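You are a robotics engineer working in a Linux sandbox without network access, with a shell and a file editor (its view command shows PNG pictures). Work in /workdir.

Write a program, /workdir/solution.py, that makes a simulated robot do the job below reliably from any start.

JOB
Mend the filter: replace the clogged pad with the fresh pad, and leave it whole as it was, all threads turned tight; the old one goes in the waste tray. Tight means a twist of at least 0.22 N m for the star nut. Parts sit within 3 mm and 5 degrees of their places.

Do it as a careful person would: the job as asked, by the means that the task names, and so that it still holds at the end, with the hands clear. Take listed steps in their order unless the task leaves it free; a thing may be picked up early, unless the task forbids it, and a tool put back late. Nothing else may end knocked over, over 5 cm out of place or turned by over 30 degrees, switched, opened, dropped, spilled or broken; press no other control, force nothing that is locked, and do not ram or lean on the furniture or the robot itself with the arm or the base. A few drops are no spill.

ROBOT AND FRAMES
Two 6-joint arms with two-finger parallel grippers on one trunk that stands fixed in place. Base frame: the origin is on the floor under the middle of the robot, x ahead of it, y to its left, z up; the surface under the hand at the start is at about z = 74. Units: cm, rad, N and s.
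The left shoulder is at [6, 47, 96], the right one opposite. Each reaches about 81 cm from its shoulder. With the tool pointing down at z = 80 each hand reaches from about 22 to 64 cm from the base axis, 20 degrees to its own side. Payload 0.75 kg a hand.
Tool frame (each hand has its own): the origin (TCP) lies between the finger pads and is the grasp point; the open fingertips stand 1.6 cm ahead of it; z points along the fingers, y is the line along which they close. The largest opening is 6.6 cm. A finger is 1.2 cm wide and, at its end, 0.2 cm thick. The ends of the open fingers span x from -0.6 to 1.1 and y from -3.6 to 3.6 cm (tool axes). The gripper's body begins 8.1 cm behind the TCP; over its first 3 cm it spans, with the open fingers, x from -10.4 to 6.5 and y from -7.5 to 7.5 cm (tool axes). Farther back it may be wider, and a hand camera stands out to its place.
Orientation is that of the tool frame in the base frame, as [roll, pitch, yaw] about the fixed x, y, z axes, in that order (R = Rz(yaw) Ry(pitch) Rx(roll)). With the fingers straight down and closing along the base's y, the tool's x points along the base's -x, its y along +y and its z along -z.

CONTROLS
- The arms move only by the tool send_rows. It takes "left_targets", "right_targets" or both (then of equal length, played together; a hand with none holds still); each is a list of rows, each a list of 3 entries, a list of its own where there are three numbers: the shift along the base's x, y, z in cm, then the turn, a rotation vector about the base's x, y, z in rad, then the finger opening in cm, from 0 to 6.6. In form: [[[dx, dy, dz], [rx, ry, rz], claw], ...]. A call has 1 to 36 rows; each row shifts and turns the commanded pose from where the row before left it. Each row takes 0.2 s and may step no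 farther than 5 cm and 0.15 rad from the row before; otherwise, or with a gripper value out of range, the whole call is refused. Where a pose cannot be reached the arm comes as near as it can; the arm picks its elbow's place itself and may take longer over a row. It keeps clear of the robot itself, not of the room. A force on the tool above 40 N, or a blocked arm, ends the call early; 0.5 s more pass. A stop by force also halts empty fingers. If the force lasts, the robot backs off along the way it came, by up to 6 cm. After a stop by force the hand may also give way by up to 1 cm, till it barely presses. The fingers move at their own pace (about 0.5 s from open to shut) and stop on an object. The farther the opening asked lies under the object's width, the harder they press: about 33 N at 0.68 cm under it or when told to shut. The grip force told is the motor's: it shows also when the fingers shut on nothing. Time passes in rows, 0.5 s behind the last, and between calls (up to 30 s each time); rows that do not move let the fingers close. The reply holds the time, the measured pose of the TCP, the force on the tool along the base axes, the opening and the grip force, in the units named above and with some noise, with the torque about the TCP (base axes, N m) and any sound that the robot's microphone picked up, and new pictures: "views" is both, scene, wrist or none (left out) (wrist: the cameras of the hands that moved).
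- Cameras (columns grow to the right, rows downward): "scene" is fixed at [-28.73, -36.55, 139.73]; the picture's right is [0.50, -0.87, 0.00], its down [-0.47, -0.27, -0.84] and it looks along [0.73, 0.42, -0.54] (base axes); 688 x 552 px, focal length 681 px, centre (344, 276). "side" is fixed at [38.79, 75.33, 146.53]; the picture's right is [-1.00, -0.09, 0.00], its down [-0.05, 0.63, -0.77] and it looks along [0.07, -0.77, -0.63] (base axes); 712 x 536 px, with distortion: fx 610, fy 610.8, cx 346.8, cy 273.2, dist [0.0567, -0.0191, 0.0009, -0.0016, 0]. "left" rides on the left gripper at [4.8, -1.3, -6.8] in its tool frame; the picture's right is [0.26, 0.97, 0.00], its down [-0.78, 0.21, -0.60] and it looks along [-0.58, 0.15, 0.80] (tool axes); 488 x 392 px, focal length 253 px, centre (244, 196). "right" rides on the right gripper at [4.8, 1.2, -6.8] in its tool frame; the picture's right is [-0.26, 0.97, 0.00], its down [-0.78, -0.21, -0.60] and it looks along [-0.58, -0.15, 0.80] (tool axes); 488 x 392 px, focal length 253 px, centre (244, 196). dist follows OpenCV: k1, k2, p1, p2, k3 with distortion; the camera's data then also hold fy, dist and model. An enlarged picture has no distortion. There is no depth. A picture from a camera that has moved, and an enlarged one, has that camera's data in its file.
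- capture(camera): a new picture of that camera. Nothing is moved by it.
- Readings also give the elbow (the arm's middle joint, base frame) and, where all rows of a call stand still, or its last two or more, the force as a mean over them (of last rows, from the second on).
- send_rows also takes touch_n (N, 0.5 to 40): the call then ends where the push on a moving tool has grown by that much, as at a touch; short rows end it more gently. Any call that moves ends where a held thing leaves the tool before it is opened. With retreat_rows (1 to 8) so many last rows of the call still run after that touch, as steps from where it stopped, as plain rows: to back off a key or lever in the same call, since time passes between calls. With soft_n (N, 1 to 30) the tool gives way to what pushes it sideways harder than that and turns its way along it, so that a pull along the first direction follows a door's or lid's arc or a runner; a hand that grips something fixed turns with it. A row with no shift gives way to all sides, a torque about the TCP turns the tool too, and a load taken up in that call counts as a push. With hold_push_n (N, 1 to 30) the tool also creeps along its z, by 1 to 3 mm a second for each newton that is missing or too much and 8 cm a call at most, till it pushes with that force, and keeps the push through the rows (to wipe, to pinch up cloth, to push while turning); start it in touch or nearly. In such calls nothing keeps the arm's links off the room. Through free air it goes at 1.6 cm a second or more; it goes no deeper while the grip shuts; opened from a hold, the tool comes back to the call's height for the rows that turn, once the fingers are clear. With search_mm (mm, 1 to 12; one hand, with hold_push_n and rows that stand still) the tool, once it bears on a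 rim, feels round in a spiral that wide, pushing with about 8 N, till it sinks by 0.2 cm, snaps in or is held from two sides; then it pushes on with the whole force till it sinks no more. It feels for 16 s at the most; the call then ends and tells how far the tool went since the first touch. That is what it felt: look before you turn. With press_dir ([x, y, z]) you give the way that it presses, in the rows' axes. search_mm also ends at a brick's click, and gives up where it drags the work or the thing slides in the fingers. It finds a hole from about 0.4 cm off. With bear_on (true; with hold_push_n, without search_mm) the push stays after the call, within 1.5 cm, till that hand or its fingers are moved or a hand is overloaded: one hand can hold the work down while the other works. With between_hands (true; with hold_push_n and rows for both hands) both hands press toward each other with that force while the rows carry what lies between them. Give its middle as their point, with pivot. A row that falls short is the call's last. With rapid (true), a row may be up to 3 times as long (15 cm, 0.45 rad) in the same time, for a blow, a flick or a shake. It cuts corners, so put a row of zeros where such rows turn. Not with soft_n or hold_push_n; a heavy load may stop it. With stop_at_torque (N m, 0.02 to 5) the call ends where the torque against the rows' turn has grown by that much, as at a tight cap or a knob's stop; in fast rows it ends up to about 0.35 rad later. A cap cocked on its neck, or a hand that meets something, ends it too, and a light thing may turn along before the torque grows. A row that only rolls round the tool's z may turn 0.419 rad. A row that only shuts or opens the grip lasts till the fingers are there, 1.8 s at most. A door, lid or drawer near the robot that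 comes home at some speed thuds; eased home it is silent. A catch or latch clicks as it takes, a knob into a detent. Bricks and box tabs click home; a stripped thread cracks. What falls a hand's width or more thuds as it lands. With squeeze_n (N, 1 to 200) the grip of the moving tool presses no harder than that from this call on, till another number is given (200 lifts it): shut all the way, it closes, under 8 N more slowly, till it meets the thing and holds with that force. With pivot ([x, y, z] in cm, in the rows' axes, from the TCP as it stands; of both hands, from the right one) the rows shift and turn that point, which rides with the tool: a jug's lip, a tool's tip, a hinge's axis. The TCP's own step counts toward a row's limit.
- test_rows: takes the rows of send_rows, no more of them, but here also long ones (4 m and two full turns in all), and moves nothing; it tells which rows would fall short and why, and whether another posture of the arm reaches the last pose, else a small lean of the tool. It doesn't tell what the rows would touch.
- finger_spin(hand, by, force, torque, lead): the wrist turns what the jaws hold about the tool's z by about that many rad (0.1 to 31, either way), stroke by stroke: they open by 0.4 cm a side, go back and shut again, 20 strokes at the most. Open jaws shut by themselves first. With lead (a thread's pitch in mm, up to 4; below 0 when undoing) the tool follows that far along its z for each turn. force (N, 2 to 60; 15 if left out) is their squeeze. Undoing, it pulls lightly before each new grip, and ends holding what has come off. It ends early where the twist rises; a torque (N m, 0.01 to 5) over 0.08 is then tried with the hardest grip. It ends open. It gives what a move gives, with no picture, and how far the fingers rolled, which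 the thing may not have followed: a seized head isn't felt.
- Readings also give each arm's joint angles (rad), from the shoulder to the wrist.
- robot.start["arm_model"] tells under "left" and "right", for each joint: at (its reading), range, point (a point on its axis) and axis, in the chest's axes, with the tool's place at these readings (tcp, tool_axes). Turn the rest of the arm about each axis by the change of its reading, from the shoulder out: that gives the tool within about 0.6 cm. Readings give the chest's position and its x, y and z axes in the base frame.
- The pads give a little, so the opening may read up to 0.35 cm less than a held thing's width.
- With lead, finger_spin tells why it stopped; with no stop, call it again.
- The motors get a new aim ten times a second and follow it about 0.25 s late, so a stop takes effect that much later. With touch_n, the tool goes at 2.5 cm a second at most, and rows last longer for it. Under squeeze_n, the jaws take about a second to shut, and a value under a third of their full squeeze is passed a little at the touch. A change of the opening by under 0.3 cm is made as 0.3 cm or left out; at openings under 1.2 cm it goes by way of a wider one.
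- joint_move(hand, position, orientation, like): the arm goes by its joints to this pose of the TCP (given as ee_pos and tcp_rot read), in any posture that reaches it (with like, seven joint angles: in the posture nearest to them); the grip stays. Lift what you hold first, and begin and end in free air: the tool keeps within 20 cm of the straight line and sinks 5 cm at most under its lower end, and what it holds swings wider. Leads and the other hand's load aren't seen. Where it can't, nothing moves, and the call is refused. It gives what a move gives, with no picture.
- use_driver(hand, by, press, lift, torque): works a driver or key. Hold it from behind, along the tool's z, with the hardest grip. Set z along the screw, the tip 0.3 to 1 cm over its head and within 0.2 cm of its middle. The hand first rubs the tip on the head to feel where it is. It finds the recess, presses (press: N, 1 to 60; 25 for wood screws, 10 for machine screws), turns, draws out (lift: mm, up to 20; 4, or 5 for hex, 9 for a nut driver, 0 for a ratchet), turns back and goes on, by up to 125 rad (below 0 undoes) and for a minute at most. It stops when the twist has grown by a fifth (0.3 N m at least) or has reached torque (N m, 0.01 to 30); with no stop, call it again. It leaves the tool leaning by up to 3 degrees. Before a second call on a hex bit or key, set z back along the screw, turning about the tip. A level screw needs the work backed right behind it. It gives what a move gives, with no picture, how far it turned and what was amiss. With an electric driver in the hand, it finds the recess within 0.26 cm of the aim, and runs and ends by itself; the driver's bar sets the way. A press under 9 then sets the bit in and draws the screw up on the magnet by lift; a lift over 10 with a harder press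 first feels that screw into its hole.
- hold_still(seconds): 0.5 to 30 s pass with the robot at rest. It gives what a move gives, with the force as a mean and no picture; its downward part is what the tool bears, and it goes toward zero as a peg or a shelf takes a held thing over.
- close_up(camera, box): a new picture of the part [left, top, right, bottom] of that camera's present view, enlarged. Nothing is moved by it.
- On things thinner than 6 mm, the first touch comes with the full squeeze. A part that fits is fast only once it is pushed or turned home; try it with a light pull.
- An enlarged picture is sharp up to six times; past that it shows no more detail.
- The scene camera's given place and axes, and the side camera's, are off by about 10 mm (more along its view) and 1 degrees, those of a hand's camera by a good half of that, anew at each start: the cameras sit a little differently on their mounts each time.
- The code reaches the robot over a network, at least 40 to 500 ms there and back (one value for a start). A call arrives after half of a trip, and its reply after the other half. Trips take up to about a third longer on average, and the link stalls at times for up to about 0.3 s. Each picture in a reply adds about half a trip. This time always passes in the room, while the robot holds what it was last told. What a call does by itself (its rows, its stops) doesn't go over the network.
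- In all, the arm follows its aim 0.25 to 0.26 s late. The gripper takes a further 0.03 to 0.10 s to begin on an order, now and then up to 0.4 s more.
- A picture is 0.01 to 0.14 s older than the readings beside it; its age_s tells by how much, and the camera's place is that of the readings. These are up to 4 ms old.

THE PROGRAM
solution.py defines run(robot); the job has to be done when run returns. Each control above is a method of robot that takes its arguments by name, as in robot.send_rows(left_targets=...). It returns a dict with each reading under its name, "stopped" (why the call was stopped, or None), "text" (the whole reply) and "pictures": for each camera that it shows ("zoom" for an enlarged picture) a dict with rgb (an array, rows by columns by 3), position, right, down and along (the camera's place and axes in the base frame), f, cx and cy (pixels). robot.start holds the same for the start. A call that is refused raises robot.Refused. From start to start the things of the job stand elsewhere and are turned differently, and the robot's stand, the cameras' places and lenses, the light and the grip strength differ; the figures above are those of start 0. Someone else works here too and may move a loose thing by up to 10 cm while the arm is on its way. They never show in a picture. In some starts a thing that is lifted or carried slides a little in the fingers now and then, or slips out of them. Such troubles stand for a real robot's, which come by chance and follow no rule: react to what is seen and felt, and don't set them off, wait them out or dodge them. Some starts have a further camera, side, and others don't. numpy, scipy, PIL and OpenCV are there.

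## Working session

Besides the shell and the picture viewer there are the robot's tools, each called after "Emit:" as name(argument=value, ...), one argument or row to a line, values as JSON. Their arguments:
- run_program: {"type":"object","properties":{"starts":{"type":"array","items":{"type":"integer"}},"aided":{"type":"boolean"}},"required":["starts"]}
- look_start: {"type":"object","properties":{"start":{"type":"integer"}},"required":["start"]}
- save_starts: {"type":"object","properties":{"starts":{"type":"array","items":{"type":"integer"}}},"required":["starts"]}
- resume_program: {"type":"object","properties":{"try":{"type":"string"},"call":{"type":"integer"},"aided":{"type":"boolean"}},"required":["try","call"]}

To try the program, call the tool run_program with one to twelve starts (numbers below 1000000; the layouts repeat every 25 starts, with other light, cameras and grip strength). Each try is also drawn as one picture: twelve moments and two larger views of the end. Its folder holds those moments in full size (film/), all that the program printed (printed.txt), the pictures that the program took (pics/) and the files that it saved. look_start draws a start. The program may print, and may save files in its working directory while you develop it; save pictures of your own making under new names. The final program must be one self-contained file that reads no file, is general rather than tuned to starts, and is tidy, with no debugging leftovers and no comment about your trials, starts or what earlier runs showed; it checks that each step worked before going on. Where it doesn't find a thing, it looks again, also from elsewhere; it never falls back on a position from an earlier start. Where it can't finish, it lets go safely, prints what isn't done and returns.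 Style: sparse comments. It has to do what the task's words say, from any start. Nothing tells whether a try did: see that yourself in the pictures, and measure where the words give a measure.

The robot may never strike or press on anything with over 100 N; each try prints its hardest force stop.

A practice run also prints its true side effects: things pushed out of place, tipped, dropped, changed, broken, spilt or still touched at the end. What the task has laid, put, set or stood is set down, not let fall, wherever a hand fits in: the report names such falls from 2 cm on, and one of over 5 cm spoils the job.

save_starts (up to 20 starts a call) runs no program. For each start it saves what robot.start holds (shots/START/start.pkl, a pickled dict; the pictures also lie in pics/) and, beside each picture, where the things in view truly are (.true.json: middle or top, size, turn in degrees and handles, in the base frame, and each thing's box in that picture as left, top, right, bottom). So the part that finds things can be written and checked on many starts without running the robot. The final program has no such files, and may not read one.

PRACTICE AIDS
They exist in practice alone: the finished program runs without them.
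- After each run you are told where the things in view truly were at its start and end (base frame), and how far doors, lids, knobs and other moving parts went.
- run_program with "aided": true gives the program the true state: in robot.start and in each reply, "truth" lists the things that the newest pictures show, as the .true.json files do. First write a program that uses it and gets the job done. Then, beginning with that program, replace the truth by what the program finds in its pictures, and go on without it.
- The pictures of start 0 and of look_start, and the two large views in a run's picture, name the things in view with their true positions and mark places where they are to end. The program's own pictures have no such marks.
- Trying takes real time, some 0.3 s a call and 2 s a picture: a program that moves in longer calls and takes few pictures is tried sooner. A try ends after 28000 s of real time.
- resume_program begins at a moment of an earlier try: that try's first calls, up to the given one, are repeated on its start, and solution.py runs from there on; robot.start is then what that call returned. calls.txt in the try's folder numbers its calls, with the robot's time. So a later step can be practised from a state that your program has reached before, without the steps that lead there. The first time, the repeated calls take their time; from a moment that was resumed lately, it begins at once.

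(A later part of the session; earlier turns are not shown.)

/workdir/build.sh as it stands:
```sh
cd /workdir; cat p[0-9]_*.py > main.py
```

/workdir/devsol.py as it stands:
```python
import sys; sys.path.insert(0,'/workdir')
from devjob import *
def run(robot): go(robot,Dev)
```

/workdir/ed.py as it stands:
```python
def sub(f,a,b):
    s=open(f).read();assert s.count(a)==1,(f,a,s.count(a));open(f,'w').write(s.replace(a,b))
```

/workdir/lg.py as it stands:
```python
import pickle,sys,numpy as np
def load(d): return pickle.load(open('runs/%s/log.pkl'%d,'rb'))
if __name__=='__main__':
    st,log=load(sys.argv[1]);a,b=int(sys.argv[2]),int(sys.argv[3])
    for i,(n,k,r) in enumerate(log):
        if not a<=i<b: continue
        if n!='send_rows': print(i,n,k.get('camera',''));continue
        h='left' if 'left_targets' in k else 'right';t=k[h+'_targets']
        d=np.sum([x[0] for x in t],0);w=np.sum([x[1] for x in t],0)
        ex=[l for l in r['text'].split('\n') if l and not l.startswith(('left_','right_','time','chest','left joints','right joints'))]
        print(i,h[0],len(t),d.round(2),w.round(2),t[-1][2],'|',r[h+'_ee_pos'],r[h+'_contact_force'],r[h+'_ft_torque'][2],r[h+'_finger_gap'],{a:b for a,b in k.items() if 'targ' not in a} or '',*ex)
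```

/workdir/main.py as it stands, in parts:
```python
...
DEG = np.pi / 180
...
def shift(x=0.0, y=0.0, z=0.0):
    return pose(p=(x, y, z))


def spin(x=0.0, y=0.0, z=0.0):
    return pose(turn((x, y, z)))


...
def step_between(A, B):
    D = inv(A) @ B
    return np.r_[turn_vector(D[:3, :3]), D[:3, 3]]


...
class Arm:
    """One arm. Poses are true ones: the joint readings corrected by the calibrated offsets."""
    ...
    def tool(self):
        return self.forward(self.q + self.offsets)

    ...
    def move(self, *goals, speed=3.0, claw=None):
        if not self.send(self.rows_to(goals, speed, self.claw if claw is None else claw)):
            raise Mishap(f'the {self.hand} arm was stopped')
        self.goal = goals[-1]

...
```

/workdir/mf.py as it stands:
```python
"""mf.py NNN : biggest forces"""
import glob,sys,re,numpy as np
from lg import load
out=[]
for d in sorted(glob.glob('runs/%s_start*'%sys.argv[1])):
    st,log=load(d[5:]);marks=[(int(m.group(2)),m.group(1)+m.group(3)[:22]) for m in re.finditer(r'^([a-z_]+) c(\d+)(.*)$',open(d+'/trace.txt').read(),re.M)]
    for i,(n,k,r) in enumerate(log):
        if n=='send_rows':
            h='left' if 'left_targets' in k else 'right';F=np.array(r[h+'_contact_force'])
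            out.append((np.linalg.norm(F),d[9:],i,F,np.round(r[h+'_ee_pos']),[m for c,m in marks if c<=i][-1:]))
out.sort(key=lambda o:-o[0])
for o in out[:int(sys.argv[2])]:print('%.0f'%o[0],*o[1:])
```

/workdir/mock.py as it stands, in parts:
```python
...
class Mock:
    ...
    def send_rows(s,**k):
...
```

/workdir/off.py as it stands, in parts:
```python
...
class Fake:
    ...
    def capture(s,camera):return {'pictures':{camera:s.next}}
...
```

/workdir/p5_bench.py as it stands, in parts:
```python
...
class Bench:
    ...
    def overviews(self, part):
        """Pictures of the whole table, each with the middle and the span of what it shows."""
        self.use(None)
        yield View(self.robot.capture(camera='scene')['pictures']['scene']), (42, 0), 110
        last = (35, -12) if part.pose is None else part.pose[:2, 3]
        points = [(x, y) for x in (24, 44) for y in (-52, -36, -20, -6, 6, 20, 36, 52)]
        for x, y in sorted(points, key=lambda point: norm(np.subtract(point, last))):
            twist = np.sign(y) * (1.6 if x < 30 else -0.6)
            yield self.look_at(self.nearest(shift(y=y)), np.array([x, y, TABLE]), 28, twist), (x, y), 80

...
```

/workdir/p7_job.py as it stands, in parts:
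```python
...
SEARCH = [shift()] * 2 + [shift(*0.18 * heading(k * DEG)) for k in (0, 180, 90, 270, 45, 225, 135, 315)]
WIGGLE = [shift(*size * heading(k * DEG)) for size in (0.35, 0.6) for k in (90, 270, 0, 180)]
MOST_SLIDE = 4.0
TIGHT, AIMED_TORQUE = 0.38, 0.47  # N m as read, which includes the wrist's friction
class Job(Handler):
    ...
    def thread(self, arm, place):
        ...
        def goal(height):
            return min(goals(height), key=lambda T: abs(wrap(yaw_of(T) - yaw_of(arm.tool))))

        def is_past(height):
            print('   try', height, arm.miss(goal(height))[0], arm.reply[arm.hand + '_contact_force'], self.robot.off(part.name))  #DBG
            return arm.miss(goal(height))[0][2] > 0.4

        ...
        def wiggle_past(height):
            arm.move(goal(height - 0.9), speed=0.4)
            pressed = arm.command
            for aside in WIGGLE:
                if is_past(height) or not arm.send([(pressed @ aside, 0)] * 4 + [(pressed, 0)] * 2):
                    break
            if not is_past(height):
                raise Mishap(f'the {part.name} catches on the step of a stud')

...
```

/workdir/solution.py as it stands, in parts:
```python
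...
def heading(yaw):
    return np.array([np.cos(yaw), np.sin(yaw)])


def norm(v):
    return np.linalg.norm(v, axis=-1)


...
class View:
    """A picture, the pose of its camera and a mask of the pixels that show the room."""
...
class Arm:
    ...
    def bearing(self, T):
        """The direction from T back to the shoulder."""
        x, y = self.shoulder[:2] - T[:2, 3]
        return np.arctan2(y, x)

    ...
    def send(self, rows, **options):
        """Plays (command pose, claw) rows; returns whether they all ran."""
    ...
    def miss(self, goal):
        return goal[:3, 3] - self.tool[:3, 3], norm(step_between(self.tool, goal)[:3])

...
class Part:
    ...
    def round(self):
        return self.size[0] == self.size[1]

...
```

```bash
cd /workdir && cat > wig.py <<'EOF'
import numpy as np
from scipy.spatial.transform import Rotation as Ro
def run(robot):
    r=robot.start;R=Ro.from_euler('xyz',r['left_tcp_rot']).as_matrix();p0=np.array(r['left_ee_pos']);y0=r['left_tcp_rot'][2]
    u=R[:,0]*[1,1,0];u/=np.linalg.norm(u);v=np.cross([0,0,1],u);c=np.zeros(4)
    rad=p0[:2]-[6,47];rad/=np.linalg.norm(rad);print(p0,'u.rad %.2f'%(u[:2]@rad),np.round(r['left_tcp_rot'],2))
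    for x in robot.capture(camera='left')['truth']:
        if 'centre' in x and x['centre'][2]>78:print(x['name'],x['centre'],x['yaw'],x['tilt'])
    for g in SEQ:
        d=np.array(g)-c;c=np.array(g,float)
        r=robot.send_rows(left_targets=[[((d[0]*u+d[1]*v+[0,0,d[2]])/2).tolist(),[0,0,d[3]/2],0]]*2+[[[0,0,0],[0,0,0],0]]*2)
        p=np.array(r['left_ee_pos'])-p0;F=np.array(r['left_contact_force']);dy=(r['left_tcp_rot'][2]-y0+np.pi)%(2*np.pi)-np.pi
        print(g,'u %.2f v %.2f z %.2f yaw %.3f'%(p@u,p@v,p[2],dy),'F %.0f %.0f %.0f'%(F@u,F@v,F[2]),r['stopped'] or '')
        if p[2]<-.4:break
SEQ=[(0,0,0,0),(0,0,0,.04),(0,0,0,-.04),(0,0,0,.08),(0,0,0,-.08),(0,0,0,0),(0,.6,0,0),(0,-.6,0,0),(0,1.2,0,0),(0,-1.2,0,0),(.6,0,0,0),(-.6,0,0,0),(1.2,0,0,0),(-1.2,0,0,0)]
EOF
cp wig.py solution.py
```

```text
(no output)
```

Emit:
resume_program(
  try="027_start82",
  call=460,
  aided=true,
)

```text
start 82: the program ran to its end; ended at 659 s after 5 calls; force stops 0; side effects: sf fine is still touched; picture: runs/029_start82/film.png
truly, at the start (base frame, cm): filter foot middle [39.4, 13.2, 79.7], turned -111.0 degrees; fresh pad middle [26.7, -8.1, 74.4], turned 156.0 degrees; collector plate middle [39.4, 13.2, 79.1], turned -111.0 degrees; feed plate middle [39.4, 13.2, 80.5], turned -111.0 degrees; coarse pad middle [39.4, 13.2, 81.6], turned -111.0 degrees; head plate middle [39.4, 13.2, 83.9], turned -111.0 degrees; star nut middle [41.1, 17.7, 84.6], turned -111.0 degrees; star nut middle [37.6, 8.7, 84.6], turned -111.0 degrees; clogged pad middle [39.4, 13.2, 77.9], turned -111.0 degrees; scrap top [52.0, -20.0, 74.4], turned -90.0 degrees; waste tray middle [52.0, -20.0, 75.4], turned -90.0 degrees; filter leaflet middle [70.7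, 20.1, 87.3], turned -100.0 degrees
truly, at the end (base frame, cm): filter foot middle [39.3, 13.3, 79.7], turned -110.0 degrees; fresh pad middle [39.3, 13.2, 83.6], turned 71.0 degrees; collector plate middle [32.2, 50.0, 74.7], turned -90.0 degrees; feed plate middle [41.9, 41.8, 74.7], turned -91.0 degrees; coarse pad middle [52.0, 33.9, 74.4], turned -90.0 degrees; head plate middle [32.0, 33.8, 75.8], turned -90.0 degrees; star nut middle [54.1, 21.9, 75.1], turned 81.0 degrees; star nut middle [42.0, 30.1, 75.1], turned 94.0 degrees; clogged pad middle [51.9, -20.0, 74.8], turned 90.0 degrees; scrap top [52.2, -20.0, 74.4], turned -90.0 degrees; filter leaflet middle [70.7, 20.1, 87.3], turned -100.0 degrees; waste tray middle [52.2, -20.0, 75.4], turned -90.0 degrees
[39.72 14.44 85.15] u.rad -0.30 [ 3.13 -0.16  1.11]
filter foot [39.3, 13.3, 79.7] -110.0 0
fresh pad [39.3, 13.1, 83.9] 69.0 1
filter leaflet [70.7, 20.1, 87.3] -100.0 0
(0, 0, 0, 0) u 0.00 v -0.03 z 0.00 yaw -0.002 F 0 0 18 
(0, 0, 0, 0.04) u 0.00 v -0.05 z 0.00 yaw 0.011 F 5 9 16 
(0, 0, 0, -0.04) u 0.01 v 0.00 z 0.00 yaw -0.021 F -1 1 18 
(0, 0, 0, 0.08) u 0.01 v 0.06 z -0.47 yaw 0.047 F 3 5 9
```

```bash
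cd /workdir; sed -n 595,610p runs/027_start88/calls.txt | tr '\n' ';'; echo;  sed -n 763,778p runs/027_start88/calls.txt | tr '\n' ';'; echo; sed -n 722,738p runs/027_start81/calls.txt | tr '\n' ';'; echo; sed -n 672,687p runs/027_start99/calls.txt | tr '\n' ';'
```

```text
595 753.1 s send_rows;596 753.2 s capture;597 754.6 s send_rows;598 756.4 s send_rows;599 758.4 s send_rows;600 760.2 s send_rows;601 762.0 s send_rows;602 763.7 s send_rows;603 765.5 s send_rows;604 767.3 s send_rows;605 769.0 s send_rows;606 770.8 s send_rows;607 772.6 s send_rows;608 774.2 s send_rows;609 775.0 s joint_move;610 781.5 s send_rows;
763 1013.3 s send_rows;764 1014.5 s send_rows;765 1015.7 s send_rows;766 1017.5 s send_rows;767 1019.8 s send_rows;768 1021.6 s send_rows;769 1023.4 s send_rows;770 1025.2 s send_rows;771 1027.0 s send_rows;772 1028.7 s send_rows;773 1030.5 s send_rows;774 1032.3 s send_rows;775 1034.1 s send_rows;776 1035.7 s send_rows;777 1036.5 s joint_move;778 1042.3 s send_rows;
722 1079.3 s send_rows;723 1080.7 s send_rows;724 1082.1 s send_rows;725 1083.5 s send_rows;726 1085.3 s send_rows;727 1087.5 s send_rows;728 1089.5 s send_rows;729 1091.4 s send_rows;730 1093.4 s send_rows;731 1095.4 s send_rows;732 1097.4 s send_rows;733 1099.4 s send_rows;734 1101.4 s send_rows;735 1103.4 s send_rows;736 1105.2 s send_rows;737 1106.2 s joint_move;738 1112.8 s send_rows;
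672 847.8 s capture;673 849.5 s send_rows;674 850.8 s send_rows;675 852.8 s send_rows;676 855.1 s send_rows;677 857.0 s send_rows;678 859.0 s send_rows;679 860.9 s send_rows;680 862.8 s send_rows;681 864.8 s send_rows;682 866.7 s send_rows;683 868.7 s send_rows;684 870.6 s send_rows;685 872.4 s send_rows;686 873.3 s joint_move;687 879.5 s send_rows;
```

Emit:
resume_program(
  try="027_start88",
  call=529,
  aided=true,
)

```text
start 88: the program ran to its end; ended at 647 s after 10 calls; force stops 0; side effects: sf fine is still touched; picture: runs/030_start88/film.png
truly, at the start (base frame, cm): filter foot middle [46.3, 3.4, 79.7], turned -111.0 degrees; fresh pad middle [28.4, -8.5, 74.4], turned 124.0 degrees; collector plate middle [46.3, 3.4, 79.1], turned -111.0 degrees; feed plate middle [46.3, 3.4, 80.5], turned -111.0 degrees; coarse pad middle [46.3, 3.4, 81.6], turned -111.0 degrees; head plate middle [46.3, 3.4, 83.9], turned -111.0 degrees; star nut middle [48.0, 7.8, 84.6], turned -111.0 degrees; star nut middle [44.6, -1.1, 84.6], turned -111.0 degrees; clogged pad middle [46.3, 3.4, 77.9], turned -111.0 degrees; scrap top [54.8, -17.2, 74.4], turned 10.0 degrees; waste tray middle [54.8, -17.2, 75.4], turned 10.0 degrees
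truly, at the end (base frame, cm): filter foot middle [43.9, 5.9, 79.7], turned -110.0 degrees; fresh pad middle [43.9, 6.1, 83.1], turned 70.0 degrees; collector plate middle [50.8, 42.7, 74.7], turned 0.0 degrees; feed plate middle [35.1, 38.3, 74.7], turned 0.0 degrees; coarse pad middle [50.8, 32.7, 74.4], turned 0.0 degrees; head plate middle [34.9, 28.2, 75.8], turned 0.0 degrees; star nut middle [45.1, 22.3, 75.1], turned 86.0 degrees; star nut middle [35.2, 18.3, 75.1], turned -23.0 degrees; clogged pad middle [54.8, -17.3, 74.8], turned -169.0 degrees; waste tray middle [54.8, -17.2, 75.4], turned 10.0 degrees; filter leaflet middle [80.7, -6.1, 87.3], turned -89.0 degrees
[44.38  6.42 85.4 ] u.rad -0.41 [3.08 0.   1.18]
filter foot [43.9, 5.9, 79.7] -110.0 0
fresh pad [44.0, 5.7, 84.0] 70.0 1
filter leaflet [80.7, -6.1, 87.3] -89.0 0
(0, 0, 0, 0) u 0.00 v 0.00 z 0.00 yaw -0.002 F -1 -0 14 
(0, 0, 0, 0.04) u -0.01 v 0.02 z 0.00 yaw 0.005 F 3 4 12 
(0, 0, 0, -0.04) u -0.01 v 0.07 z -0.02 yaw -0.023 F -2 -2 14 
(0, 0, 0, 0.08) u -0.05 v 0.16 z -0.06 yaw 0.040 F 4 4 13 
(0, 0, 0, -0.08) u -0.07 v 0.12 z -0.08 yaw -0.048 F 0 6 11 
(0, 0, 0, 0) u -0.07 v 0.03 z -0.06 yaw -0.018 F 2 5 11 
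(0, 0.6, 0, 0) u -0.06 v 0.12 z -0.05 yaw -0.014 F -4 -9 10 
(0, -0.6, 0, 0) u -0.10 v -0.02 z -0.11 yaw -0.012 F 8 20 13 
(0, 1.2, 0, 0) u 0.16 v 0.35 z -0.90 yaw -0.012 F -9 -20 2
```

```bash
cd /workdir && cat > wig2.py <<'EOF'
import sys,pickle; sys.path.insert(0,'/workdir')
from main import *
np.set_printoptions(precision=2,suppress=True)
def run(robot):
    st0=pickle.load(open('/workdir/shots/0/start.pkl','rb'))
    c=robot.capture(camera='left')
    robot.start={**st0,**robot.hold_still(seconds=.5),'pictures':c['pictures']}
    tr=lambda:[(x['name'][:5],x['centre'],x['yaw']) for x in robot.capture(camera='left')['truth'] if 'centre' in x and 78<x['centre'][2]<87]
    print(tr())
    arm=Arm(robot,'left');arm.claw=0;T0=arm.tool
    for x,y,w in SEQ:
        arm.move(shift(z=-.5)@T0@shift(x,y)@spin(z=w*DEG),speed=.15)
        d=step_between(T0,arm.tool);z=arm.tool[2,3]-T0[2,3]
        print((x,y,w),d[3:5],'z %.2f yaw %.1f'%(z,d[2]/DEG),arm.reply['left_contact_force'])
        if z<-.25:break
    print(tr())
SEQ=[(0,0,0),(0,.3,0),(0,-.3,0),(.3,0,0),(-.3,0,0),(0,0,3),(0,0,-3),(0,.45,0),(0,-.45,0),(.45,0,0),(-.45,0,0)]
EOF
cp wig2.py solution.py
```

```text
(no output)
```

Emit:
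resume_program(
  try="027_start88",
  call=529,
  aided=true,
)

```text
start 88: the program ran to its end; ended at 655 s after 15 calls; force stops 0; side effects: sf fine is still touched; picture: runs/031_start88/film.png
truly, at the start (base frame, cm): filter foot middle [46.3, 3.4, 79.7], turned -111.0 degrees; fresh pad middle [28.4, -8.5, 74.4], turned 124.0 degrees; collector plate middle [46.3, 3.4, 79.1], turned -111.0 degrees; feed plate middle [46.3, 3.4, 80.5], turned -111.0 degrees; coarse pad middle [46.3, 3.4, 81.6], turned -111.0 degrees; head plate middle [46.3, 3.4, 83.9], turned -111.0 degrees; star nut middle [48.0, 7.8, 84.6], turned -111.0 degrees; star nut middle [44.6, -1.1, 84.6], turned -111.0 degrees; clogged pad middle [46.3, 3.4, 77.9], turned -111.0 degrees; scrap top [54.8, -17.2, 74.4], turned 10.0 degrees; waste tray middle [54.8, -17.2, 75.4], turned 10.0 degrees
truly, at the end (base frame, cm): filter foot middle [43.9, 5.9, 79.7], turned -110.0 degrees; fresh pad middle [43.9, 6.0, 83.3], turned 69.0 degrees; collector plate middle [50.8, 42.7, 74.7], turned 0.0 degrees; feed plate middle [35.1, 38.3, 74.7], turned 0.0 degrees; coarse pad middle [50.8, 32.7, 74.4], turned 0.0 degrees; head plate middle [34.9, 28.2, 75.8], turned 0.0 degrees; star nut middle [45.1, 22.3, 75.1], turned 86.0 degrees; clogged pad middle [54.8, -17.3, 74.8], turned -169.0 degrees; scrap top [54.8, -17.2, 74.4], turned 10.0 degrees; waste tray middle [54.8, -17.2, 75.4], turned 10.0 degrees; filter leaflet middle [80.7, -6.1, 87.3], turned -89.0 degrees
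[('filte', [43.9, 5.9, 79.7], -110.0), ('fresh', [44.0, 5.7, 84.0], 70.0)]
(0, 0, 0) [-0.    0.02] z -0.02 yaw -0.0 [3.0, -4.2, 13.6]
(0, 0.3, 0) [-0.    0.04] z -0.03 yaw 0.0 [-13.2, 12.5, 6.7]
(0, -0.3, 0) [-0.01 -0.05] z 0.03 yaw 0.0 [8.9, -8.3, 3.1]
(0.3, 0, 0) [ 0.   -0.02] z 0.00 yaw 0.1 [-8.5, 8.1, 5.8]
(-0.3, 0, 0) [-0.01  0.05] z -0.03 yaw 0.0 [-9.7, 10.7, 7.3]
(0, 0, 3) [-0.   -0.09] z -0.04 yaw 1.8 [4.4, -5.9, 7.8]
(0, 0, -3) [-0.01 -0.14] z -0.05 yaw -1.6 [-6.6, 7.6, 9.9]
(0, 0.45, 0) [-0.01  0.08] z -0.05 yaw -0.1 [-9.5, 9.6, 9.9]
(0, -0.45, 0) [ 0.02 -0.3 ] z -0.21 yaw 0.0 [5.3, -5.7, 0.6]
(0.45, 0, 0) [ 0.25 -0.22] z -0.69 yaw 0.2 [-9.2, 9.1, -0.4]
[('filte', [43.9, 5.9, 79.7], -110.0), ('fresh', [43.9, 6.0, 83.3], 69.0)]
```

Emit:
resume_program(
  try="027_start82",
  call=460,
  aided=true,
)

```text
start 82: the program ran to its end; ended at 661 s after 8 calls; force stops 0; side effects: sf fine is still touched; picture: runs/032_start82/film.png
truly, at the start (base frame, cm): filter foot middle [39.4, 13.2, 79.7], turned -111.0 degrees; fresh pad middle [26.7, -8.1, 74.4], turned 156.0 degrees; collector plate middle [39.4, 13.2, 79.1], turned -111.0 degrees; feed plate middle [39.4, 13.2, 80.5], turned -111.0 degrees; coarse pad middle [39.4, 13.2, 81.6], turned -111.0 degrees; head plate middle [39.4, 13.2, 83.9], turned -111.0 degrees; star nut middle [41.1, 17.7, 84.6], turned -111.0 degrees; star nut middle [37.6, 8.7, 84.6], turned -111.0 degrees; clogged pad middle [39.4, 13.2, 77.9], turned -111.0 degrees; scrap top [52.0, -20.0, 74.4], turned -90.0 degrees; waste tray middle [52.0, -20.0, 75.4], turned -90.0 degrees; filter leaflet middle [70.7, 20.1, 87.3], turned -100.0 degrees
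truly, at the end (base frame, cm): filter foot middle [39.3, 13.3, 79.7], turned -110.0 degrees; fresh pad middle [39.2, 13.3, 83.5], turned 70.0 degrees; collector plate middle [32.2, 50.0, 74.7], turned -90.0 degrees; feed plate middle [41.9, 41.8, 74.7], turned -91.0 degrees; coarse pad middle [52.0, 33.9, 74.4], turned -90.0 degrees; head plate middle [32.0, 33.8, 75.8], turned -90.0 degrees; star nut middle [54.1, 21.9, 75.1], turned 81.0 degrees; star nut middle [42.0, 30.1, 75.1], turned 94.0 degrees; clogged pad middle [51.9, -20.0, 74.8], turned 90.0 degrees; scrap top [52.2, -20.0, 74.4], turned -90.0 degrees; filter leaflet middle [70.7, 20.1, 87.3], turned -100.0 degrees; waste tray middle [52.2, -20.0, 75.4], turned -90.0 degrees
[('filte', [39.3, 13.3, 79.7], -110.0), ('fresh', [39.3, 13.1, 83.9], 69.0)]
(0, 0, 0) [0.   0.01] z -0.01 yaw -0.0 [0.0, -1.8, 11.5]
(0, 0.3, 0) [0.01 0.06] z -0.02 yaw -0.2 [-13.3, 11.9, 11.2]
(0, -0.3, 0) [ 0.05 -0.22] z -0.42 yaw -0.4 [8.4, -8.1, -2.0]
[('filte', [39.3, 13.3, 79.7], -110.0), ('fresh', [39.2, 13.3, 83.5], 70.0)]
```

```bash
cd /workdir && grep -h "try 9.5" runs/025*/trace.txt runs/019*/trace.txt runs/018*/trace.txt | cut -c1-140 | awk '{print}' | python3 -c "
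import sys,re
L=sys.stdin.read().split('\n')
print(len(L))
for l in L:
    n=[float(x) for x in re.findall(r'-?\d+\.?\d*',l)]
    if len(n)>5 and n[5]<.4:print(l)
print()
print('\n'.join(L[:12]))
"; grep -n "def off" -A8 dev.py
```

```text
160
   try 9.5 [0. 0.] [-0.09  0.05  0.01] [3.0, -0.6, 12.3] (array([0. , 0.1]), 0.0, 83.5)
   try 9.5 [0. 0.] [-0.1  0.1  0. ] [1.1, 0.2, 13.5] (array([0. , 0.1]), 0.0, 83.5)
   try 9.5 [0. 0.] [-0.1   0.09  0.01] [1.4, -1.9, 13.9] (array([-0.2, -0.1]), 0.0, 83.5)
   try 9.5 [0. 0.] [0.02 0.09 0.09] [2.8, -2.9, 12.7] (array([-0.1, -0.2]), 0.0, 83.4)
   try 9.5 [0. 0.] [-0.01  0.07  0.11] [-1.3, 0.3, 11.6] (array([-0.1, -0.2]), 0.0, 83.4)
   try 9.5 [0. 0.] [-0.06  0.09  0.11] [-0.7, -1.7, 13.6] (array([-0.1, -0.1]), 0.0, 83.4)
   try 9.5 [0.18 0.  ] [-0.09  0.1   0.12] [-4.2, -0.7, 13.7] (array([-0.2, -0.1]), 0.0, 83.5)
   try 9.5 [-0.18  0.  ] [0.11 0.   0.1 ] [-2.3, 0.5, 10.8] (array([ 0. , -0.2]), 0.0, 83.4)
   try 9.5 [0.   0.18] [0.07 0.05 0.11] [0.3, -6.5, 11.2] (array([ 0. , -0.2]), 1.0, 83.4)
   try 9.5 [-0.   -0.18] [-0.1   0.13  0.09] [-0.4, -2.7, 11.7] (array([-0.2, -0.1]), 0.0, 83.5)
   try 9.5 [0.13 0.13] [-0.1   0.1   0.12] [-0.2, -7.8, 13.1] (array([-0.2, -0.1]), 0.0, 83.5)
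   try 9.5 [-0.13 -0.13] [0.02 0.07 0.09] [0.8, -4.2, 13.2] (array([-0.1, -0.2]), 0.0, 83.5)
   try 9.5 [-0.13  0.13] [ 0.18 -0.    0.12] [-2.3, -6.4, 9.4] (array([ 0.1, -0.2]), 0.0, 83.4)
   try 9.5 [ 0.13 -0.13] [-0.09  0.09  0.11] [-1.5, -6.4, 14.4] (array([-0.2, -0.1]), 0.0, 83.5)
   try 9.5 [0. 0.] [-0.17  0.09  0.14] [-0.6, 0.9, 12.3] (array([-0.2,  0. ]), 0.0, 82.8)
   try 9.5 [0. 0.] [-0.1  -0.   -0.05] [0.1, -0.2, 15.0] (array([-0.1,  0. ]), 0.0, 83.5)
   try 9.5 [0. 0.] [-0.09  0.05  0.23] [1.0, -0.5, 8.9] (array([-0.2,  0.1]), 0.0, 82.5)
   try 9.5 [0. 0.] [-0.14  0.08  0.1 ] [-1.6, 0.2, 10.3] (array([-0.2,  0.1]), 0.0, 83.0)
   try 9.5 [0.18 0.  ] [-0.13  0.1   0.01] [-4.2, 0.8, 10.4] (array([-0.2,  0.1]), 0.0, 83.3)
   try 9.5 [0. 0.] [-0.15  0.04 -0.08] [0.1, -2.9, 13.9] (array([-0.1,  0.1]), 0.0, 83.5)
   try 9.5 [0. 0.] [-0.11  0.06 -0.1 ] [-3.9, 1.4, 11.3] (array([0. , 0.1]), 0.0, 83.5)
   try 9.5 [0. 0.] [-0.16 -0.03 -0.01] [4.7, -1.1, 12.9] (array([-0.1,  0.1]), 0.0, 83.5)
   try 9.5 [0. 0.] [-0.24  0.13 -0.08] [2.4, -1.3, 14.2] (array([-0.1,  0.1]), 0.0, 83.4)
   try 9.5 [0. 0.] [-0.21  0.11  0.02] [0.7, -1.6, 11.4] (array([0. , 0.1]), 0.0, 83.4)
   try 9.5 [0. 0.] [-0.16  0.14 -0.09] [0.5, -1.0, 14.4] (array([0. , 0.2]), 1.0, 83.4)
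   try 9.5 [0. 0.] [-0.03  0.02 -0.1 ] [-7.7, 4.8, 10.0] (array([0.1, 0.1]), 1.0, 83.4)
   try 9.5 [0. 0.] [-0.02  0.05 -0.04] [0.1, -0.2, 14.2] (array([0.2, 0. ]), 0.0, 83.4)
   try 9.5 [0. 0.] [-0.03  0.09 -0.03] [1.5, 0.3, 13.4] (array([0.2, 0.1]), 1.0, 83.5)
   try 9.5 [0. 0.] [-0.09  0.19 -0.09] [1.7, -2.1, 12.4] (array([0.1, 0.2]), 0.0, 83.5)
   try 9.5 [0. 0.] [-0.17  0.07  0.33] [0.6, 1.7, 5.9] (array([-0.1,  0.2]), 0.0, 82.9)
   try 9.5 [0. 0.] [-0.06  0.08  0.01] [1.6, 0.1, 14.2] (array([0. , 0.2]), 0.0, 83.4)
   try 9.5 [0. 0.] [-0.1   0.08 -0.  ] [0.7, 0.2, 13.3] (array([0. , 0.2]), 0.0, 83.4)
   try 9.5 [0.18 0.  ] [-0.22 -0.02  0.01] [-0.6, 1.3, 14.5] (array([-0.1,  0.1]), 0.0, 83.5)
   try 9.5 [-0.18  0.  ] [0.06 0.02 0.01] [1.6, 1.2, 13.2] (array([0.2, 0.1]), 0.0, 83.4)
   try 9.5 [0. 0.] [-0.07  0.05 -0.01] [0.8, -1.7, 15.2] (array([0. , 0.2]), 0.0, 83.4)
   try 9.5 [0. 0.] [-0.13  0.05 -0.01] [1.9, -0.7, 14.1] (array([0. , 0.2]), 0.0, 83.4)
   try 9.5 [0. 0.] [-0.09  0.04  0.01] [-2.8, 3.0, 14.0] (array([0. , 0.2]), 0.0, 83.4)
   try 9.5 [0.18 0.  ] [-0.18  0.05 -0.03] [-3.8, 3.6, 13.0] (array([-0.1,  0.2]), 0.0, 83.4)
   try 9.5 [-0.18  0.  ] [ 0.03 -0.02  0.02] [1.4, -1.0, 14.4] (array([0.1, 0.1]), 0.0, 83.4)
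   try 9.5 [0. 0.] [-0.04 -0.06  0.28] [-1.6, 0.4, 9.1] (array([-0.2,  0. ]), 0.0, 82.1)
   try 9.5 [0. 0.] [-0.12 -0.05 -0.08] [-3.7, 3.7, 16.1] (array([-0.2,  0. ]), 0.0, 83.4)
   try 9.5 [0. 0.] [-0.09  0.09  0.04] [-0.5, 0.4, 16.2] (array([-0.2,  0.1]), 0.0, 83.4)
   try 9.5 [0. 0.] [0.06 0.1  0.05] [-0.8, 2.4, 13.8] (array([0. , 0.1]), 0.0, 83.4)
   try 9.5 [0. 0.] [-0.05  0.07  0.21] [-0.7, -0.1, 7.4] (array([0. , 0.1]), 0.0, 83.0)

   try 9.5 [0. 0.] [-0.05 -0.04  0.83] [0.9, 0.0, 3.9] (array([0.1, 0. ]), 1.0, 82.5)
   try 9.5 [0. 0.] [-0.09  0.05  0.01] [3.0, -0.6, 12.3] (array([0. , 0.1]), 0.0, 83.5)
   try 9.5 [0. 0.] [-0.1  0.1  0. ] [1.1, 0.2, 13.5] (array([0. , 0.1]), 0.0, 83.5)
   try 9.5 [0. 0.] [-0.   -0.01  0.9 ] [-1.5, 2.5, 1.4] (array([0.1, 0. ]), 0.0, 82.5)
   try 9.5 [0. 0.] [-0.02 -0.01  0.77] [-0.1, -0.5, 1.7] (array([0., 0.]), 0.0, 82.6)
   try 9.5 [0. 0.] [-0.04  0.02  0.74] [0.2, 0.6, 2.3] (array([0., 0.]), 0.0, 82.6)
   try 9.5 [0. 0.] [ 0.02 -0.06  1.3 ] [1.2, 0.1, 0.8] (array([0.1, 0. ]), 0.0, 82.2)
   try 9.5 [0. 0.] [-0.05  0.03  0.82] [0.0, -1.3, 3.2] (array([-0.1, -0.1]), 1.0, 82.6)
   try 9.5 [0. 0.] [0.08 0.01 1.26] [0.9, -1.9, 2.9] (array([ 0.1, -0.2]), 1.0, 82.2)
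   try 9.5 [0. 0.] [0.11 0.02 0.68] [0.9, -1.8, 1.1] (array([ 0.1, -0.2]), 0.0, 82.8)
   try 9.5 [0. 0.] [-0.    0.04  0.81] [0.6, -1.9, 2.6] (array([ 0. , -0.1]), 1.0, 82.6)
   try 9.5 [0. 0.] [0.09 0.06 1.45] [1.0, -0.5, 6.9] (array([ 0.1, -0.2]), 0.0, 82.1)
28:    def off(s,name):
29-        t=s.capture(camera='scene').get('truth',[]);f=[x for x in t if x['name']=='filter foot'];p=[x for x in t if x['name']==name]
30-        if not f or not p:return None
31-        f=f[0];p=max(p,key=lambda x:x['centre'][2]);c=np.array(f['centre'][:2])
32-        if name=='star nut':
33-            h=4.8*np.array([np.cos(np.radians(f['yaw'])),np.sin(np.radians(f['yaw']))]);c=min((c+h,c-h),key=lambda c:np.linalg.norm(c-p['centre'][:2]))
34-        return (c-p['centre'][:2]).round(2),(f['yaw']-p['yaw']+90)%180-90,p['foot_top_z'][0]
35-def draw(v,shape,T,k=2,img=None,col=(0,255,255)):
36-    from main import apply,inv
```

```bash
cd /workdir && cat > /tmp/e4.py <<'EOF'
import sys; sys.path.insert(0,'/workdir')
from ed import sub
sub('p7_job.py', """WIGGLE = [shift(*size * heading(k * DEG)) for size in (0.35, 0.6) for k in (90, 270, 0, 180)]
""", """WIGGLE = ((0.2, 0, 0), (0.35, 0, 0), (0.1, 0, 3), (0.1, 0, -3), (0.35, 180, 0), (0.35, 90, 0), (0.35, 270, 0),
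          (0.55, 0, 0), (0.55, 180, 0), (0.5, 90, 0), (0.5, 270, 0))  # cm, direction and twist in degrees
""")
sub('p7_job.py', """            pressed = arm.command
            for aside in WIGGLE:
                if is_past(height) or not arm.send([(pressed @ aside, 0)] * 4 + [(pressed, 0)] * 2):
                    break
""", """            x, y = arm.miss(goal(height))[0][:2] + 0.05 * heading(arm.bearing(arm.tool))
            for size, direction, twist in WIGGLE:
                if is_past(height):
                    return
                aside = shift(*size * heading(np.arctan2(y, x) + direction * DEG))
                arm.move(aside @ goal(height - 0.75) @ spin(z=twist * DEG), speed=0.15)
""")
sub('p5_bench.py', """        yield View(self.robot.capture(camera='scene')['pictures']['scene']), (42, 0), 110
""", """        yield View(self.robot.capture(camera='scene')['pictures']['scene']), (42, 0), 110
        if part.pose is None:
            yield View(self.robot.start['pictures']['scene']), (42, 0), 110
""")
EOF
python3 /tmp/e4.py; sh build.sh; cp devsol.py solution.py; timeout 100 python3 mock.py 0 24
```

```text
0 t882 c392 p128 T105 10s slide0.0 n[50. 18. 74.] n[46. 26. 74.] l:hea>32,28 l:coa>48,36 l:fee>32,38 l:col>48,46 l:clo>32,-2 r:clo>w r:fre>32,-2
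24 t899 c392 p128 T120 12s slide0.0 n[50. 16. 74.] n[38. 24. 74.] l:hea>50,26 l:coa>34,34 l:fee>50,36 l:col>34,44 l:clo>36,-14!3 r:clo>w r:fre>28,-12!12
```

Emit:
run_program(
  starts=[91,99,81,82,88,79,52,56],
  aided=true,
)

```text
start 91: the program ran to its end; ended at 1825 s after 965 calls; force stops 0; side effects: none; picture: runs/033_start91/film.png
truly, at the start (base frame, cm): filter foot middle [54.9, 25.8, 79.7], turned -56.0 degrees; fresh pad middle [36.4, -2.5, 74.4], turned -56.0 degrees; collector plate middle [54.9, 25.8, 79.1], turned -56.0 degrees; feed plate middle [54.9, 25.8, 80.5], turned -56.0 degrees; coarse pad middle [54.9, 25.8, 81.6], turned -56.0 degrees; head plate middle [54.9, 25.8, 83.9], turned -56.0 degrees; star nut middle [52.2, 29.8, 84.6], turned -56.0 degrees; star nut middle [57.6, 21.9, 84.6], turned -56.0 degrees; clogged pad middle [54.9, 25.8, 77.9], turned -56.0 degrees; scrap top [52.0, -2.8, 74.4], turned -98.0 degrees; waste tray middle [52.0, -2.8, 75.4], turned -98.0 degrees
truly, at the end (base frame, cm): filter foot middle [53.8, 25.5, 79.7], turned -60.0 degrees; fresh pad middle [53.8, 25.5, 77.9], turned -60.0 degrees; collector plate middle [53.7, 25.5, 79.1], turned -60.0 degrees; feed plate middle [53.9, 25.5, 80.5], turned -60.0 degrees; coarse pad middle [53.8, 25.4, 81.6], turned -60.0 degrees; head plate middle [53.7, 25.5, 83.9], turned -60.0 degrees; star nut middle [51.4, 29.7, 84.6], turned 172.0 degrees; star nut middle [56.2, 21.4, 84.6], turned -108.0 degrees; clogged pad middle [51.9, -2.9, 74.8], turned -97.0 degrees; scrap top [52.2, -2.7, 74.4], turned -98.0 degrees
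star nut does not go on. | The filter has the fresh pad and tight nuts;

start 99: the program ran to its end; ended at 1419 s after 1004 calls; force stops 0; side effects: none; picture: runs/033_start99/film.png
truly, at the start (base frame, cm): filter foot middle [37.2, 6.5, 79.7], turned -96.0 degrees; fresh pad middle [25.0, -16.5, 74.4], turned -79.0 degrees; collector plate middle [37.2, 6.5, 79.1], turned -96.0 degrees; feed plate middle [37.2, 6.5, 80.5], turned -96.0 degrees; coarse pad middle [37.2, 6.5, 81.6], turned -96.0 degrees; head plate middle [37.2, 6.5, 83.9], turned -96.0 degrees; star nut middle [37.6, 11.3, 84.6], turned -96.0 degrees; star nut middle [36.7, 1.7, 84.6], turned -96.0 degrees; clogged pad middle [37.2, 6.5, 77.9], turned -96.0 degrees; scrap top [52.0, -20.0, 74.4], turned -90.0 degrees; waste tray middle [52.0, -20.0, 75.4], turned -90.0 degrees
truly, at the end (base frame, cm): filter foot middle [37.1, 6.5, 79.7], turned -96.0 degrees; fresh pad middle [37.2, 6.6, 77.9], turned -95.0 degrees; collector plate middle [37.2, 6.6, 79.1], turned -96.0 degrees; feed plate middle [37.0, 6.4, 80.5], turned -96.0 degrees; coarse pad middle [37.0, 6.6, 81.6], turned -96.0 degrees; head plate middle [37.2, 6.5, 83.9], turned -96.0 degrees; star nut middle [37.6, 11.3, 84.6], turned -88.0 degrees; star nut middle [36.7, 1.8, 84.6], turned -149.0 degrees; clogged pad middle [52.3, -19.8, 74.8], turned -90.0 degrees; scrap top [52.0, -20.0, 74.4], turned -90.0 degrees; waste tray middle [52.0, -20.0, 75.4], turned -90.0 degrees
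right arm was stopped. | left arm was stopped. | The filter has the fresh pad and tight nuts;

start 81: the program ran to its end; ended at 1536 s after 969 calls; force stops 0; side effects: none; picture: runs/033_start81/film.png
truly, at the start (base frame, cm): filter foot middle [49.6, 16.3, 79.7], turned -110.0 degrees; fresh pad middle [33.2, -18.0, 74.4], turned 10.0 degrees; collector plate middle [49.6, 16.3, 79.1], turned -110.0 degrees; feed plate middle [49.6, 16.3, 80.5], turned -110.0 degrees; coarse pad middle [49.6, 16.3, 81.6], turned -110.0 degrees; head plate middle [49.6, 16.3, 83.9], turned -110.0 degrees; star nut middle [51.2, 20.8, 84.6], turned -110.0 degrees; star nut middle [48.0, 11.8, 84.6], turned -110.0 degrees; clogged pad middle [49.6, 16.3, 77.9], turned -110.0 degrees; scrap top [57.0, -20.0, 74.4], turned -90.0 degrees; waste tray middle [57.0, -20.0, 75.4], turned -90.0 degrees
truly, at the end (base frame, cm): filter foot middle [49.6, 16.4, 79.7], turned -110.0 degrees; fresh pad middle [49.7, 16.4, 77.9], turned 70.0 degrees; collector plate middle [49.6, 16.5, 79.1], turned -110.0 degrees; feed plate middle [49.7, 16.4, 80.5], turned -110.0 degrees; coarse pad middle [49.7, 16.4, 81.6], turned -110.0 degrees; head plate middle [49.7, 16.4, 83.9], turned -110.0 degrees; star nut middle [51.2, 20.9, 84.6], turned 32.0 degrees; star nut middle [48.0, 11.8, 84.6], turned -45.0 degrees; clogged pad middle [56.7, -20.3, 74.8], turned -90.0 degrees; scrap top [56.8, -20.0, 74.4], turned -90.0 degrees; waste tray middle [56.8, -20.0, 75.4], turned -90.0 degrees
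clogged pad is not where it should be. | The filter has the fresh pad and tight nuts;

start 82: the program ran to its end; ended at 1289 s after 839 calls; force stops 0; side effects: none; picture: runs/033_start82/film.png
truly, at the start (base frame, cm): filter foot middle [39.4, 13.2, 79.7], turned -111.0 degrees; fresh pad middle [26.7, -8.1, 74.4], turned 156.0 degrees; collector plate middle [39.4, 13.2, 79.1], turned -111.0 degrees; feed plate middle [39.4, 13.2, 80.5], turned -111.0 degrees; coarse pad middle [39.4, 13.2, 81.6], turned -111.0 degrees; head plate middle [39.4, 13.2, 83.9], turned -111.0 degrees; star nut middle [41.1, 17.7, 84.6], turned -111.0 degrees; star nut middle [37.6, 8.7, 84.6], turned -111.0 degrees; clogged pad middle [39.4, 13.2, 77.9], turned -111.0 degrees; scrap top [52.0, -20.0, 74.4], turned -90.0 degrees; waste tray middle [52.0, -20.0, 75.4], turned -90.0 degrees; filter leaflet middle [70.7, 20.1, 87.3], turned -100.0 degrees
truly, at the end (base frame, cm): filter foot middle [39.0, 13.4, 79.7], turned -110.0 degrees; fresh pad middle [38.9, 13.5, 77.9], turned 70.0 degrees; collector plate middle [38.9, 13.5, 79.1], turned -110.0 degrees; feed plate middle [38.9, 13.5, 80.5], turned -110.0 degrees; coarse pad middle [39.0, 13.4, 81.6], turned -110.0 degrees; head plate middle [39.0, 13.5, 83.9], turned -110.0 degrees; star nut middle [40.6, 17.9, 84.6], turned -2.0 degrees; star nut middle [37.3, 8.9, 84.6], turned 177.0 degrees; clogged pad middle [52.2, -20.1, 74.8], turned 90.0 degrees; scrap top [52.3, -19.8, 74.4], turned -90.0 degrees; waste tray middle [52.3, -19.8, 75.4], turned -90.0 degrees
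The filter has the fresh pad and tight nuts;

start 88: the program ran to its end; ended at 1268 s after 995 calls; force stops 0; side effects: none; picture: runs/033_start88/film.png
truly, at the start (base frame, cm): filter foot middle [46.3, 3.4, 79.7], turned -111.0 degrees; fresh pad middle [28.4, -8.5, 74.4], turned 124.0 degrees; collector plate middle [46.3, 3.4, 79.1], turned -111.0 degrees; feed plate middle [46.3, 3.4, 80.5], turned -111.0 degrees; coarse pad middle [46.3, 3.4, 81.6], turned -111.0 degrees; head plate middle [46.3, 3.4, 83.9], turned -111.0 degrees; star nut middle [48.0, 7.8, 84.6], turned -111.0 degrees; star nut middle [44.6, -1.1, 84.6], turned -111.0 degrees; clogged pad middle [46.3, 3.4, 77.9], turned -111.0 degrees; scrap top [54.8, -17.2, 74.4], turned 10.0 degrees; waste tray middle [54.8, -17.2, 75.4], turned 10.0 degrees
truly, at the end (base frame, cm): filter foot middle [43.7, 6.1, 79.7], turned -109.0 degrees; fresh pad middle [43.7, 5.9, 77.9], turned 71.0 degrees; collector plate middle [43.7, 5.9, 79.1], turned -109.0 degrees; feed plate middle [43.6, 6.1, 80.5], turned -109.0 degrees; coarse pad middle [43.7, 6.1, 81.6], turned -109.0 degrees; head plate middle [43.6, 6.1, 83.9], turned -109.0 degrees; star nut middle [45.2, 10.6, 84.6], turned 10.0 degrees; star nut middle [42.1, 1.5, 84.6], turned -103.0 degrees; clogged pad middle [55.0, -17.2, 74.8], turned -170.0 degrees; scrap top [54.8, -17.2, 74.4], turned 10.0 degrees; waste tray middle [54.8, -17.2, 75.4], turned 10.0 degrees
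The filter has the fresh pad and tight nuts;

start 79: the program ran to its end; ended at 1356 s after 875 calls; force stops 0; side effects: none; picture: runs/033_start79/film.png
truly, at the start (base frame, cm): filter foot middle [38.3, 6.8, 79.7], turned -97.0 degrees; fresh pad middle [30.0, -21.7, 74.4], turned -72.0 degrees; collector plate middle [38.3, 6.8, 79.1], turned -97.0 degrees; feed plate middle [38.3, 6.8, 80.5], turned -97.0 degrees; coarse pad middle [38.3, 6.8, 81.6], turned -97.0 degrees; head plate middle [38.3, 6.8, 83.9], turned -97.0 degrees; star nut middle [38.9, 11.6, 84.6], turned -97.0 degrees; star nut middle [37.7, 2.1, 84.6], turned -97.0 degrees; clogged pad middle [38.3, 6.8, 77.9], turned -97.0 degrees; scrap top [52.0, -20.0, 74.4], turned -90.0 degrees; waste tray middle [52.0, -20.0, 75.4], turned -90.0 degrees
truly, at the end (base frame, cm): filter foot middle [38.2, 6.9, 79.7], turned -97.0 degrees; fresh pad middle [38.1, 7.0, 77.9], turned 83.0 degrees; collector plate middle [38.1, 7.0, 79.1], turned -97.0 degrees; feed plate middle [38.1, 7.0, 80.5], turned -97.0 degrees; coarse pad middle [38.1, 7.0, 81.6], turned -97.0 degrees; head plate middle [38.1, 7.0, 83.9], turned -97.0 degrees; star nut middle [38.8, 11.7, 84.6], turned 0.0 degrees; star nut middle [37.6, 2.2, 84.6], turned -158.0 degrees; clogged pad middle [52.0, -20.3, 74.8], turned 90.0 degrees; scrap top [52.0, -20.0, 74.4], turned -90.0 degrees; waste tray middle [52.0, -20.0, 75.4], turned -90.0 degrees
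left arm was stopped. | The filter has the fresh pad and tight nuts;

start 52: the program ran to its end; ended at 1207 s after 827 calls; force stops 0; side effects: none; picture: runs/033_start52/film.png
truly, at the start (base frame, cm): filter foot middle [46.4, 10.3, 79.7], turned -78.0 degrees; fresh pad middle [21.8, -4.8, 74.4], turned 153.0 degrees; collector plate middle [46.4, 10.3, 79.1], turned -78.0 degrees; feed plate middle [46.4, 10.3, 80.5], turned -78.0 degrees; coarse pad middle [46.4, 10.3, 81.6], turned -78.0 degrees; head plate middle [46.4, 10.3, 83.9], turned -78.0 degrees; star nut middle [45.4, 15.0, 84.6], turned -78.0 degrees; star nut middle [47.5, 5.7, 84.6], turned -78.0 degrees; clogged pad middle [46.4, 10.3, 77.9], turned -78.0 degrees; scrap top [47.1, -17.2, 74.4], turned 92.0 degrees; waste tray middle [47.1, -17.2, 75.4], turned 92.0 degrees
truly, at the end (base frame, cm): filter foot middle [45.5, 11.2, 79.7], turned -77.0 degrees; fresh pad middle [45.6, 11.2, 77.9], turned -77.0 degrees; collector plate middle [45.6, 11.3, 79.1], turned -77.0 degrees; feed plate middle [45.5, 11.3, 80.5], turned -77.0 degrees; coarse pad middle [45.5, 11.2, 81.6], turned -77.0 degrees; head plate middle [45.4, 11.3, 83.9], turned -77.0 degrees; star nut middle [44.5, 15.9, 84.6], turned 40.0 degrees; star nut middle [46.6, 6.5, 84.6], turned 107.0 degrees; clogged pad middle [46.6, -17.3, 74.8], turned 91.0 degrees; scrap top [46.5, -17.3, 74.4], turned 91.0 degrees; waste tray middle [46.5, -17.3, 75.4], turned 91.0 degrees
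The filter has the fresh pad and tight nuts;

start 56: the program ran to its end; ended at 1546 s after 833 calls; force stops 0; side effects: none; picture: runs/033_start56/film.png
truly, at the start (base frame, cm): filter foot middle [49.6, 16.3, 79.7], turned -110.0 degrees; fresh pad middle [33.2, -18.0, 74.4], turned 10.0 degrees; collector plate middle [49.6, 16.3, 79.1], turned -110.0 degrees; feed plate middle [49.6, 16.3, 80.5], turned -110.0 degrees; coarse pad middle [49.6, 16.3, 81.6], turned -110.0 degrees; head plate middle [49.6, 16.3, 83.9], turned -110.0 degrees; star nut middle [51.2, 20.8, 84.6], turned -110.0 degrees; star nut middle [48.0, 11.8, 84.6], turned -110.0 degrees; clogged pad middle [49.6, 16.3, 77.9], turned -110.0 degrees; scrap top [57.0, -20.0, 74.4], turned -90.0 degrees; waste tray middle [57.0, -20.0, 75.4], turned -90.0 degrees
truly, at the end (base frame, cm): filter foot middle [49.6, 16.4, 79.7], turned -110.0 degrees; fresh pad middle [49.6, 16.5, 77.9], turned 70.0 degrees; collector plate middle [49.6, 16.5, 79.1], turned -110.0 degrees; feed plate middle [49.6, 16.5, 80.5], turned -110.0 degrees; coarse pad middle [49.6, 16.5, 81.6], turned -110.0 degrees; head plate middle [49.7, 16.4, 83.9], turned -110.0 degrees; star nut middle [51.2, 20.9, 84.6], turned 72.0 degrees; star nut middle [48.0, 11.9, 84.6], turned -59.0 degrees; clogged pad middle [57.0, -20.1, 74.8], turned -90.0 degrees; scrap top [57.0, -20.0, 74.4], turned -90.0 degrees; waste tray middle [57.0, -20.0, 75.4], turned -90.0 degrees
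The filter has the fresh pad and tight nuts;
```

```bash
cd /workdir; python3 - <<'EOF'
import glob,re
for f in sorted(glob.glob('runs/033*/trace.txt')):
    L=open(f).read().split('\n');out=[];cur=None
    for l in L:
        if l.startswith('thread'):cur=[0,0];out.append(cur)
        if 'try 11.5' in l:cur[0]+=1
        if 'try 9.5' in l:cur[1]+=1
    print(f[5:16],out,[l[7:] .replace('  ',' ')[:110] for l in L if l.startswith('   cal')][:0])
EOF
for s in 99 79 81 91; do echo == $s; grep -B4 -A1 '!!' runs/033_start$s/trace.txt | cut -c1-330; done; python3 mf.py 033 3
```

```text
033_start52 [[1, 1], [1, 1], [1, 1], [1, 1], [1, 1], [2, 0], [1, 0]] []
033_start56 [[1, 1], [1, 1], [4, 1], [1, 1], [2, 3], [4, 0], [2, 0]] []
033_start79 [[1, 1], [1, 1], [1, 1], [1, 1], [1, 1], [0, 0], [1, 0], [1, 0]] []
033_start81 [[1, 1], [1, 1], [1, 1], [1, 1], [1, 1], [1, 0], [1, 0]] []
033_start82 [[1, 1], [1, 1], [1, 1], [1, 1], [1, 1], [1, 0], [1, 0]] []
033_start88 [[1, 10], [2, 10], [1, 1], [1, 1], [1, 1], [1, 0], [1, 0]] []
033_start91 [[1, 1], [1, 1], [1, 4], [1, 1], [1, 1], [1, 0], [10, 0], [5, 0]] []
033_start99 [[1, 1], [1, 1], [1, 1], [1, 1], [2, 1], [1, 0], [1, 0]] []
== 99
  fit#140 c375 spot fresh pad q0.76 s45 v1.00 [-0.5  0.1  0.1] [-0.   -0.03  0.03] 
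  fit#141 c426 sight fresh pad q0.76 s36 v0.59 [-0.  -0.4 -0.2] [-0.14  0.18 -0.06] 
Trying again: the right arm was stopped.
recover c428
   !! c428 None ["right hand out of reach, approached as far as the arm can: row 4 (row 4: the arm would meet the robot's body; short by 0.3 cm and 0.0 rad)"]
       filter foot [37.2, 6.5, 79.7] -96.0 0
--
pick c476 left fresh pad [36.4  5.5 77.5] filter
  fit#144 c478 spot fresh pad q0.64 s32 v1.00 [ 0.1  0.2 -3.1] [-1.31 -0.3   0.11] 
Trying again: the left arm was stopped.
recover c486
   !! c486 None ["left hand would fall short: row 6 (row 6: the arm would meet the robot's body; short by 5.2 cm and 0.0 rad; no clear posture reaches the last pose from here; it does with the tool turned by [-0.419, 0.297, -0.14] rad about the base axes)", "left hand would fall short: row 6 (row 6: the arm would meet the robot'
       filter foot [37.2, 6.5, 79.7] -96.0 0
== 79
  fit#349 c593 sight_load - q0.74 s17 v0.19 [-0.1 -0.   0.2] [-0.09  0.07  0.07] 
  fit#350 c593 refine_studs - q0.71 s8 v1.00 [ 0. -0.  0.] [-0.19 -0.    0.02] 
Trying again: the left arm was stopped.
recover c594
   !! c594 None ["left hand out of reach, approached as far as the arm can: row 6 (row 6: the arm can't take that pose from this posture; short by 0.5 cm and 0.017 rad)"]
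       filter foot [38.2, 6.9, 79.7] -97.0 0
== 81
  fit#156 c307 sight clogged pad q0.02 s-25 v1.00 [-0.  0.  0.] [-0.03 -0.04 -0.01] TINT
  fit#157 c307 sight clogged pad q0.03 s-25 v1.00 [-0.   0.1  0.6] [ 0.19 -0.29  0.03] TINT
Trying again: the clogged pad is not where it should be.
recover c307
   !! c307 None []
       filter foot [49.6, 16.3, 79.7] -110.0 0
== 91
  fit#354 c745 sight_load star nut q0.65 s12 v0.80 [-0.  -0.  -1.4] [-0.01  0.01 -0.04] 
   try 11.5 [-0.02  0.29  0.14] [-2.9, -0.1, 11.1] (array([0.3 , 0.74]), 30.0, 85.4)
Trying again: the star nut does not go on.
recover c753
   !! c753 None []
       filter foot [53.8, 25.5, 79.7] -60.0 0
30 start52 47 [ 20.4 -20.1  -7.7] [46. 11. 81.] ['bring_near']
29 start52 49 [ 20.4 -18.6  -9.7] [46. 11. 81.] ['bring_near']
29 start88 49 [ 19.4 -21.4  -2.9] [44.  5. 81.] ['bring_near']
```

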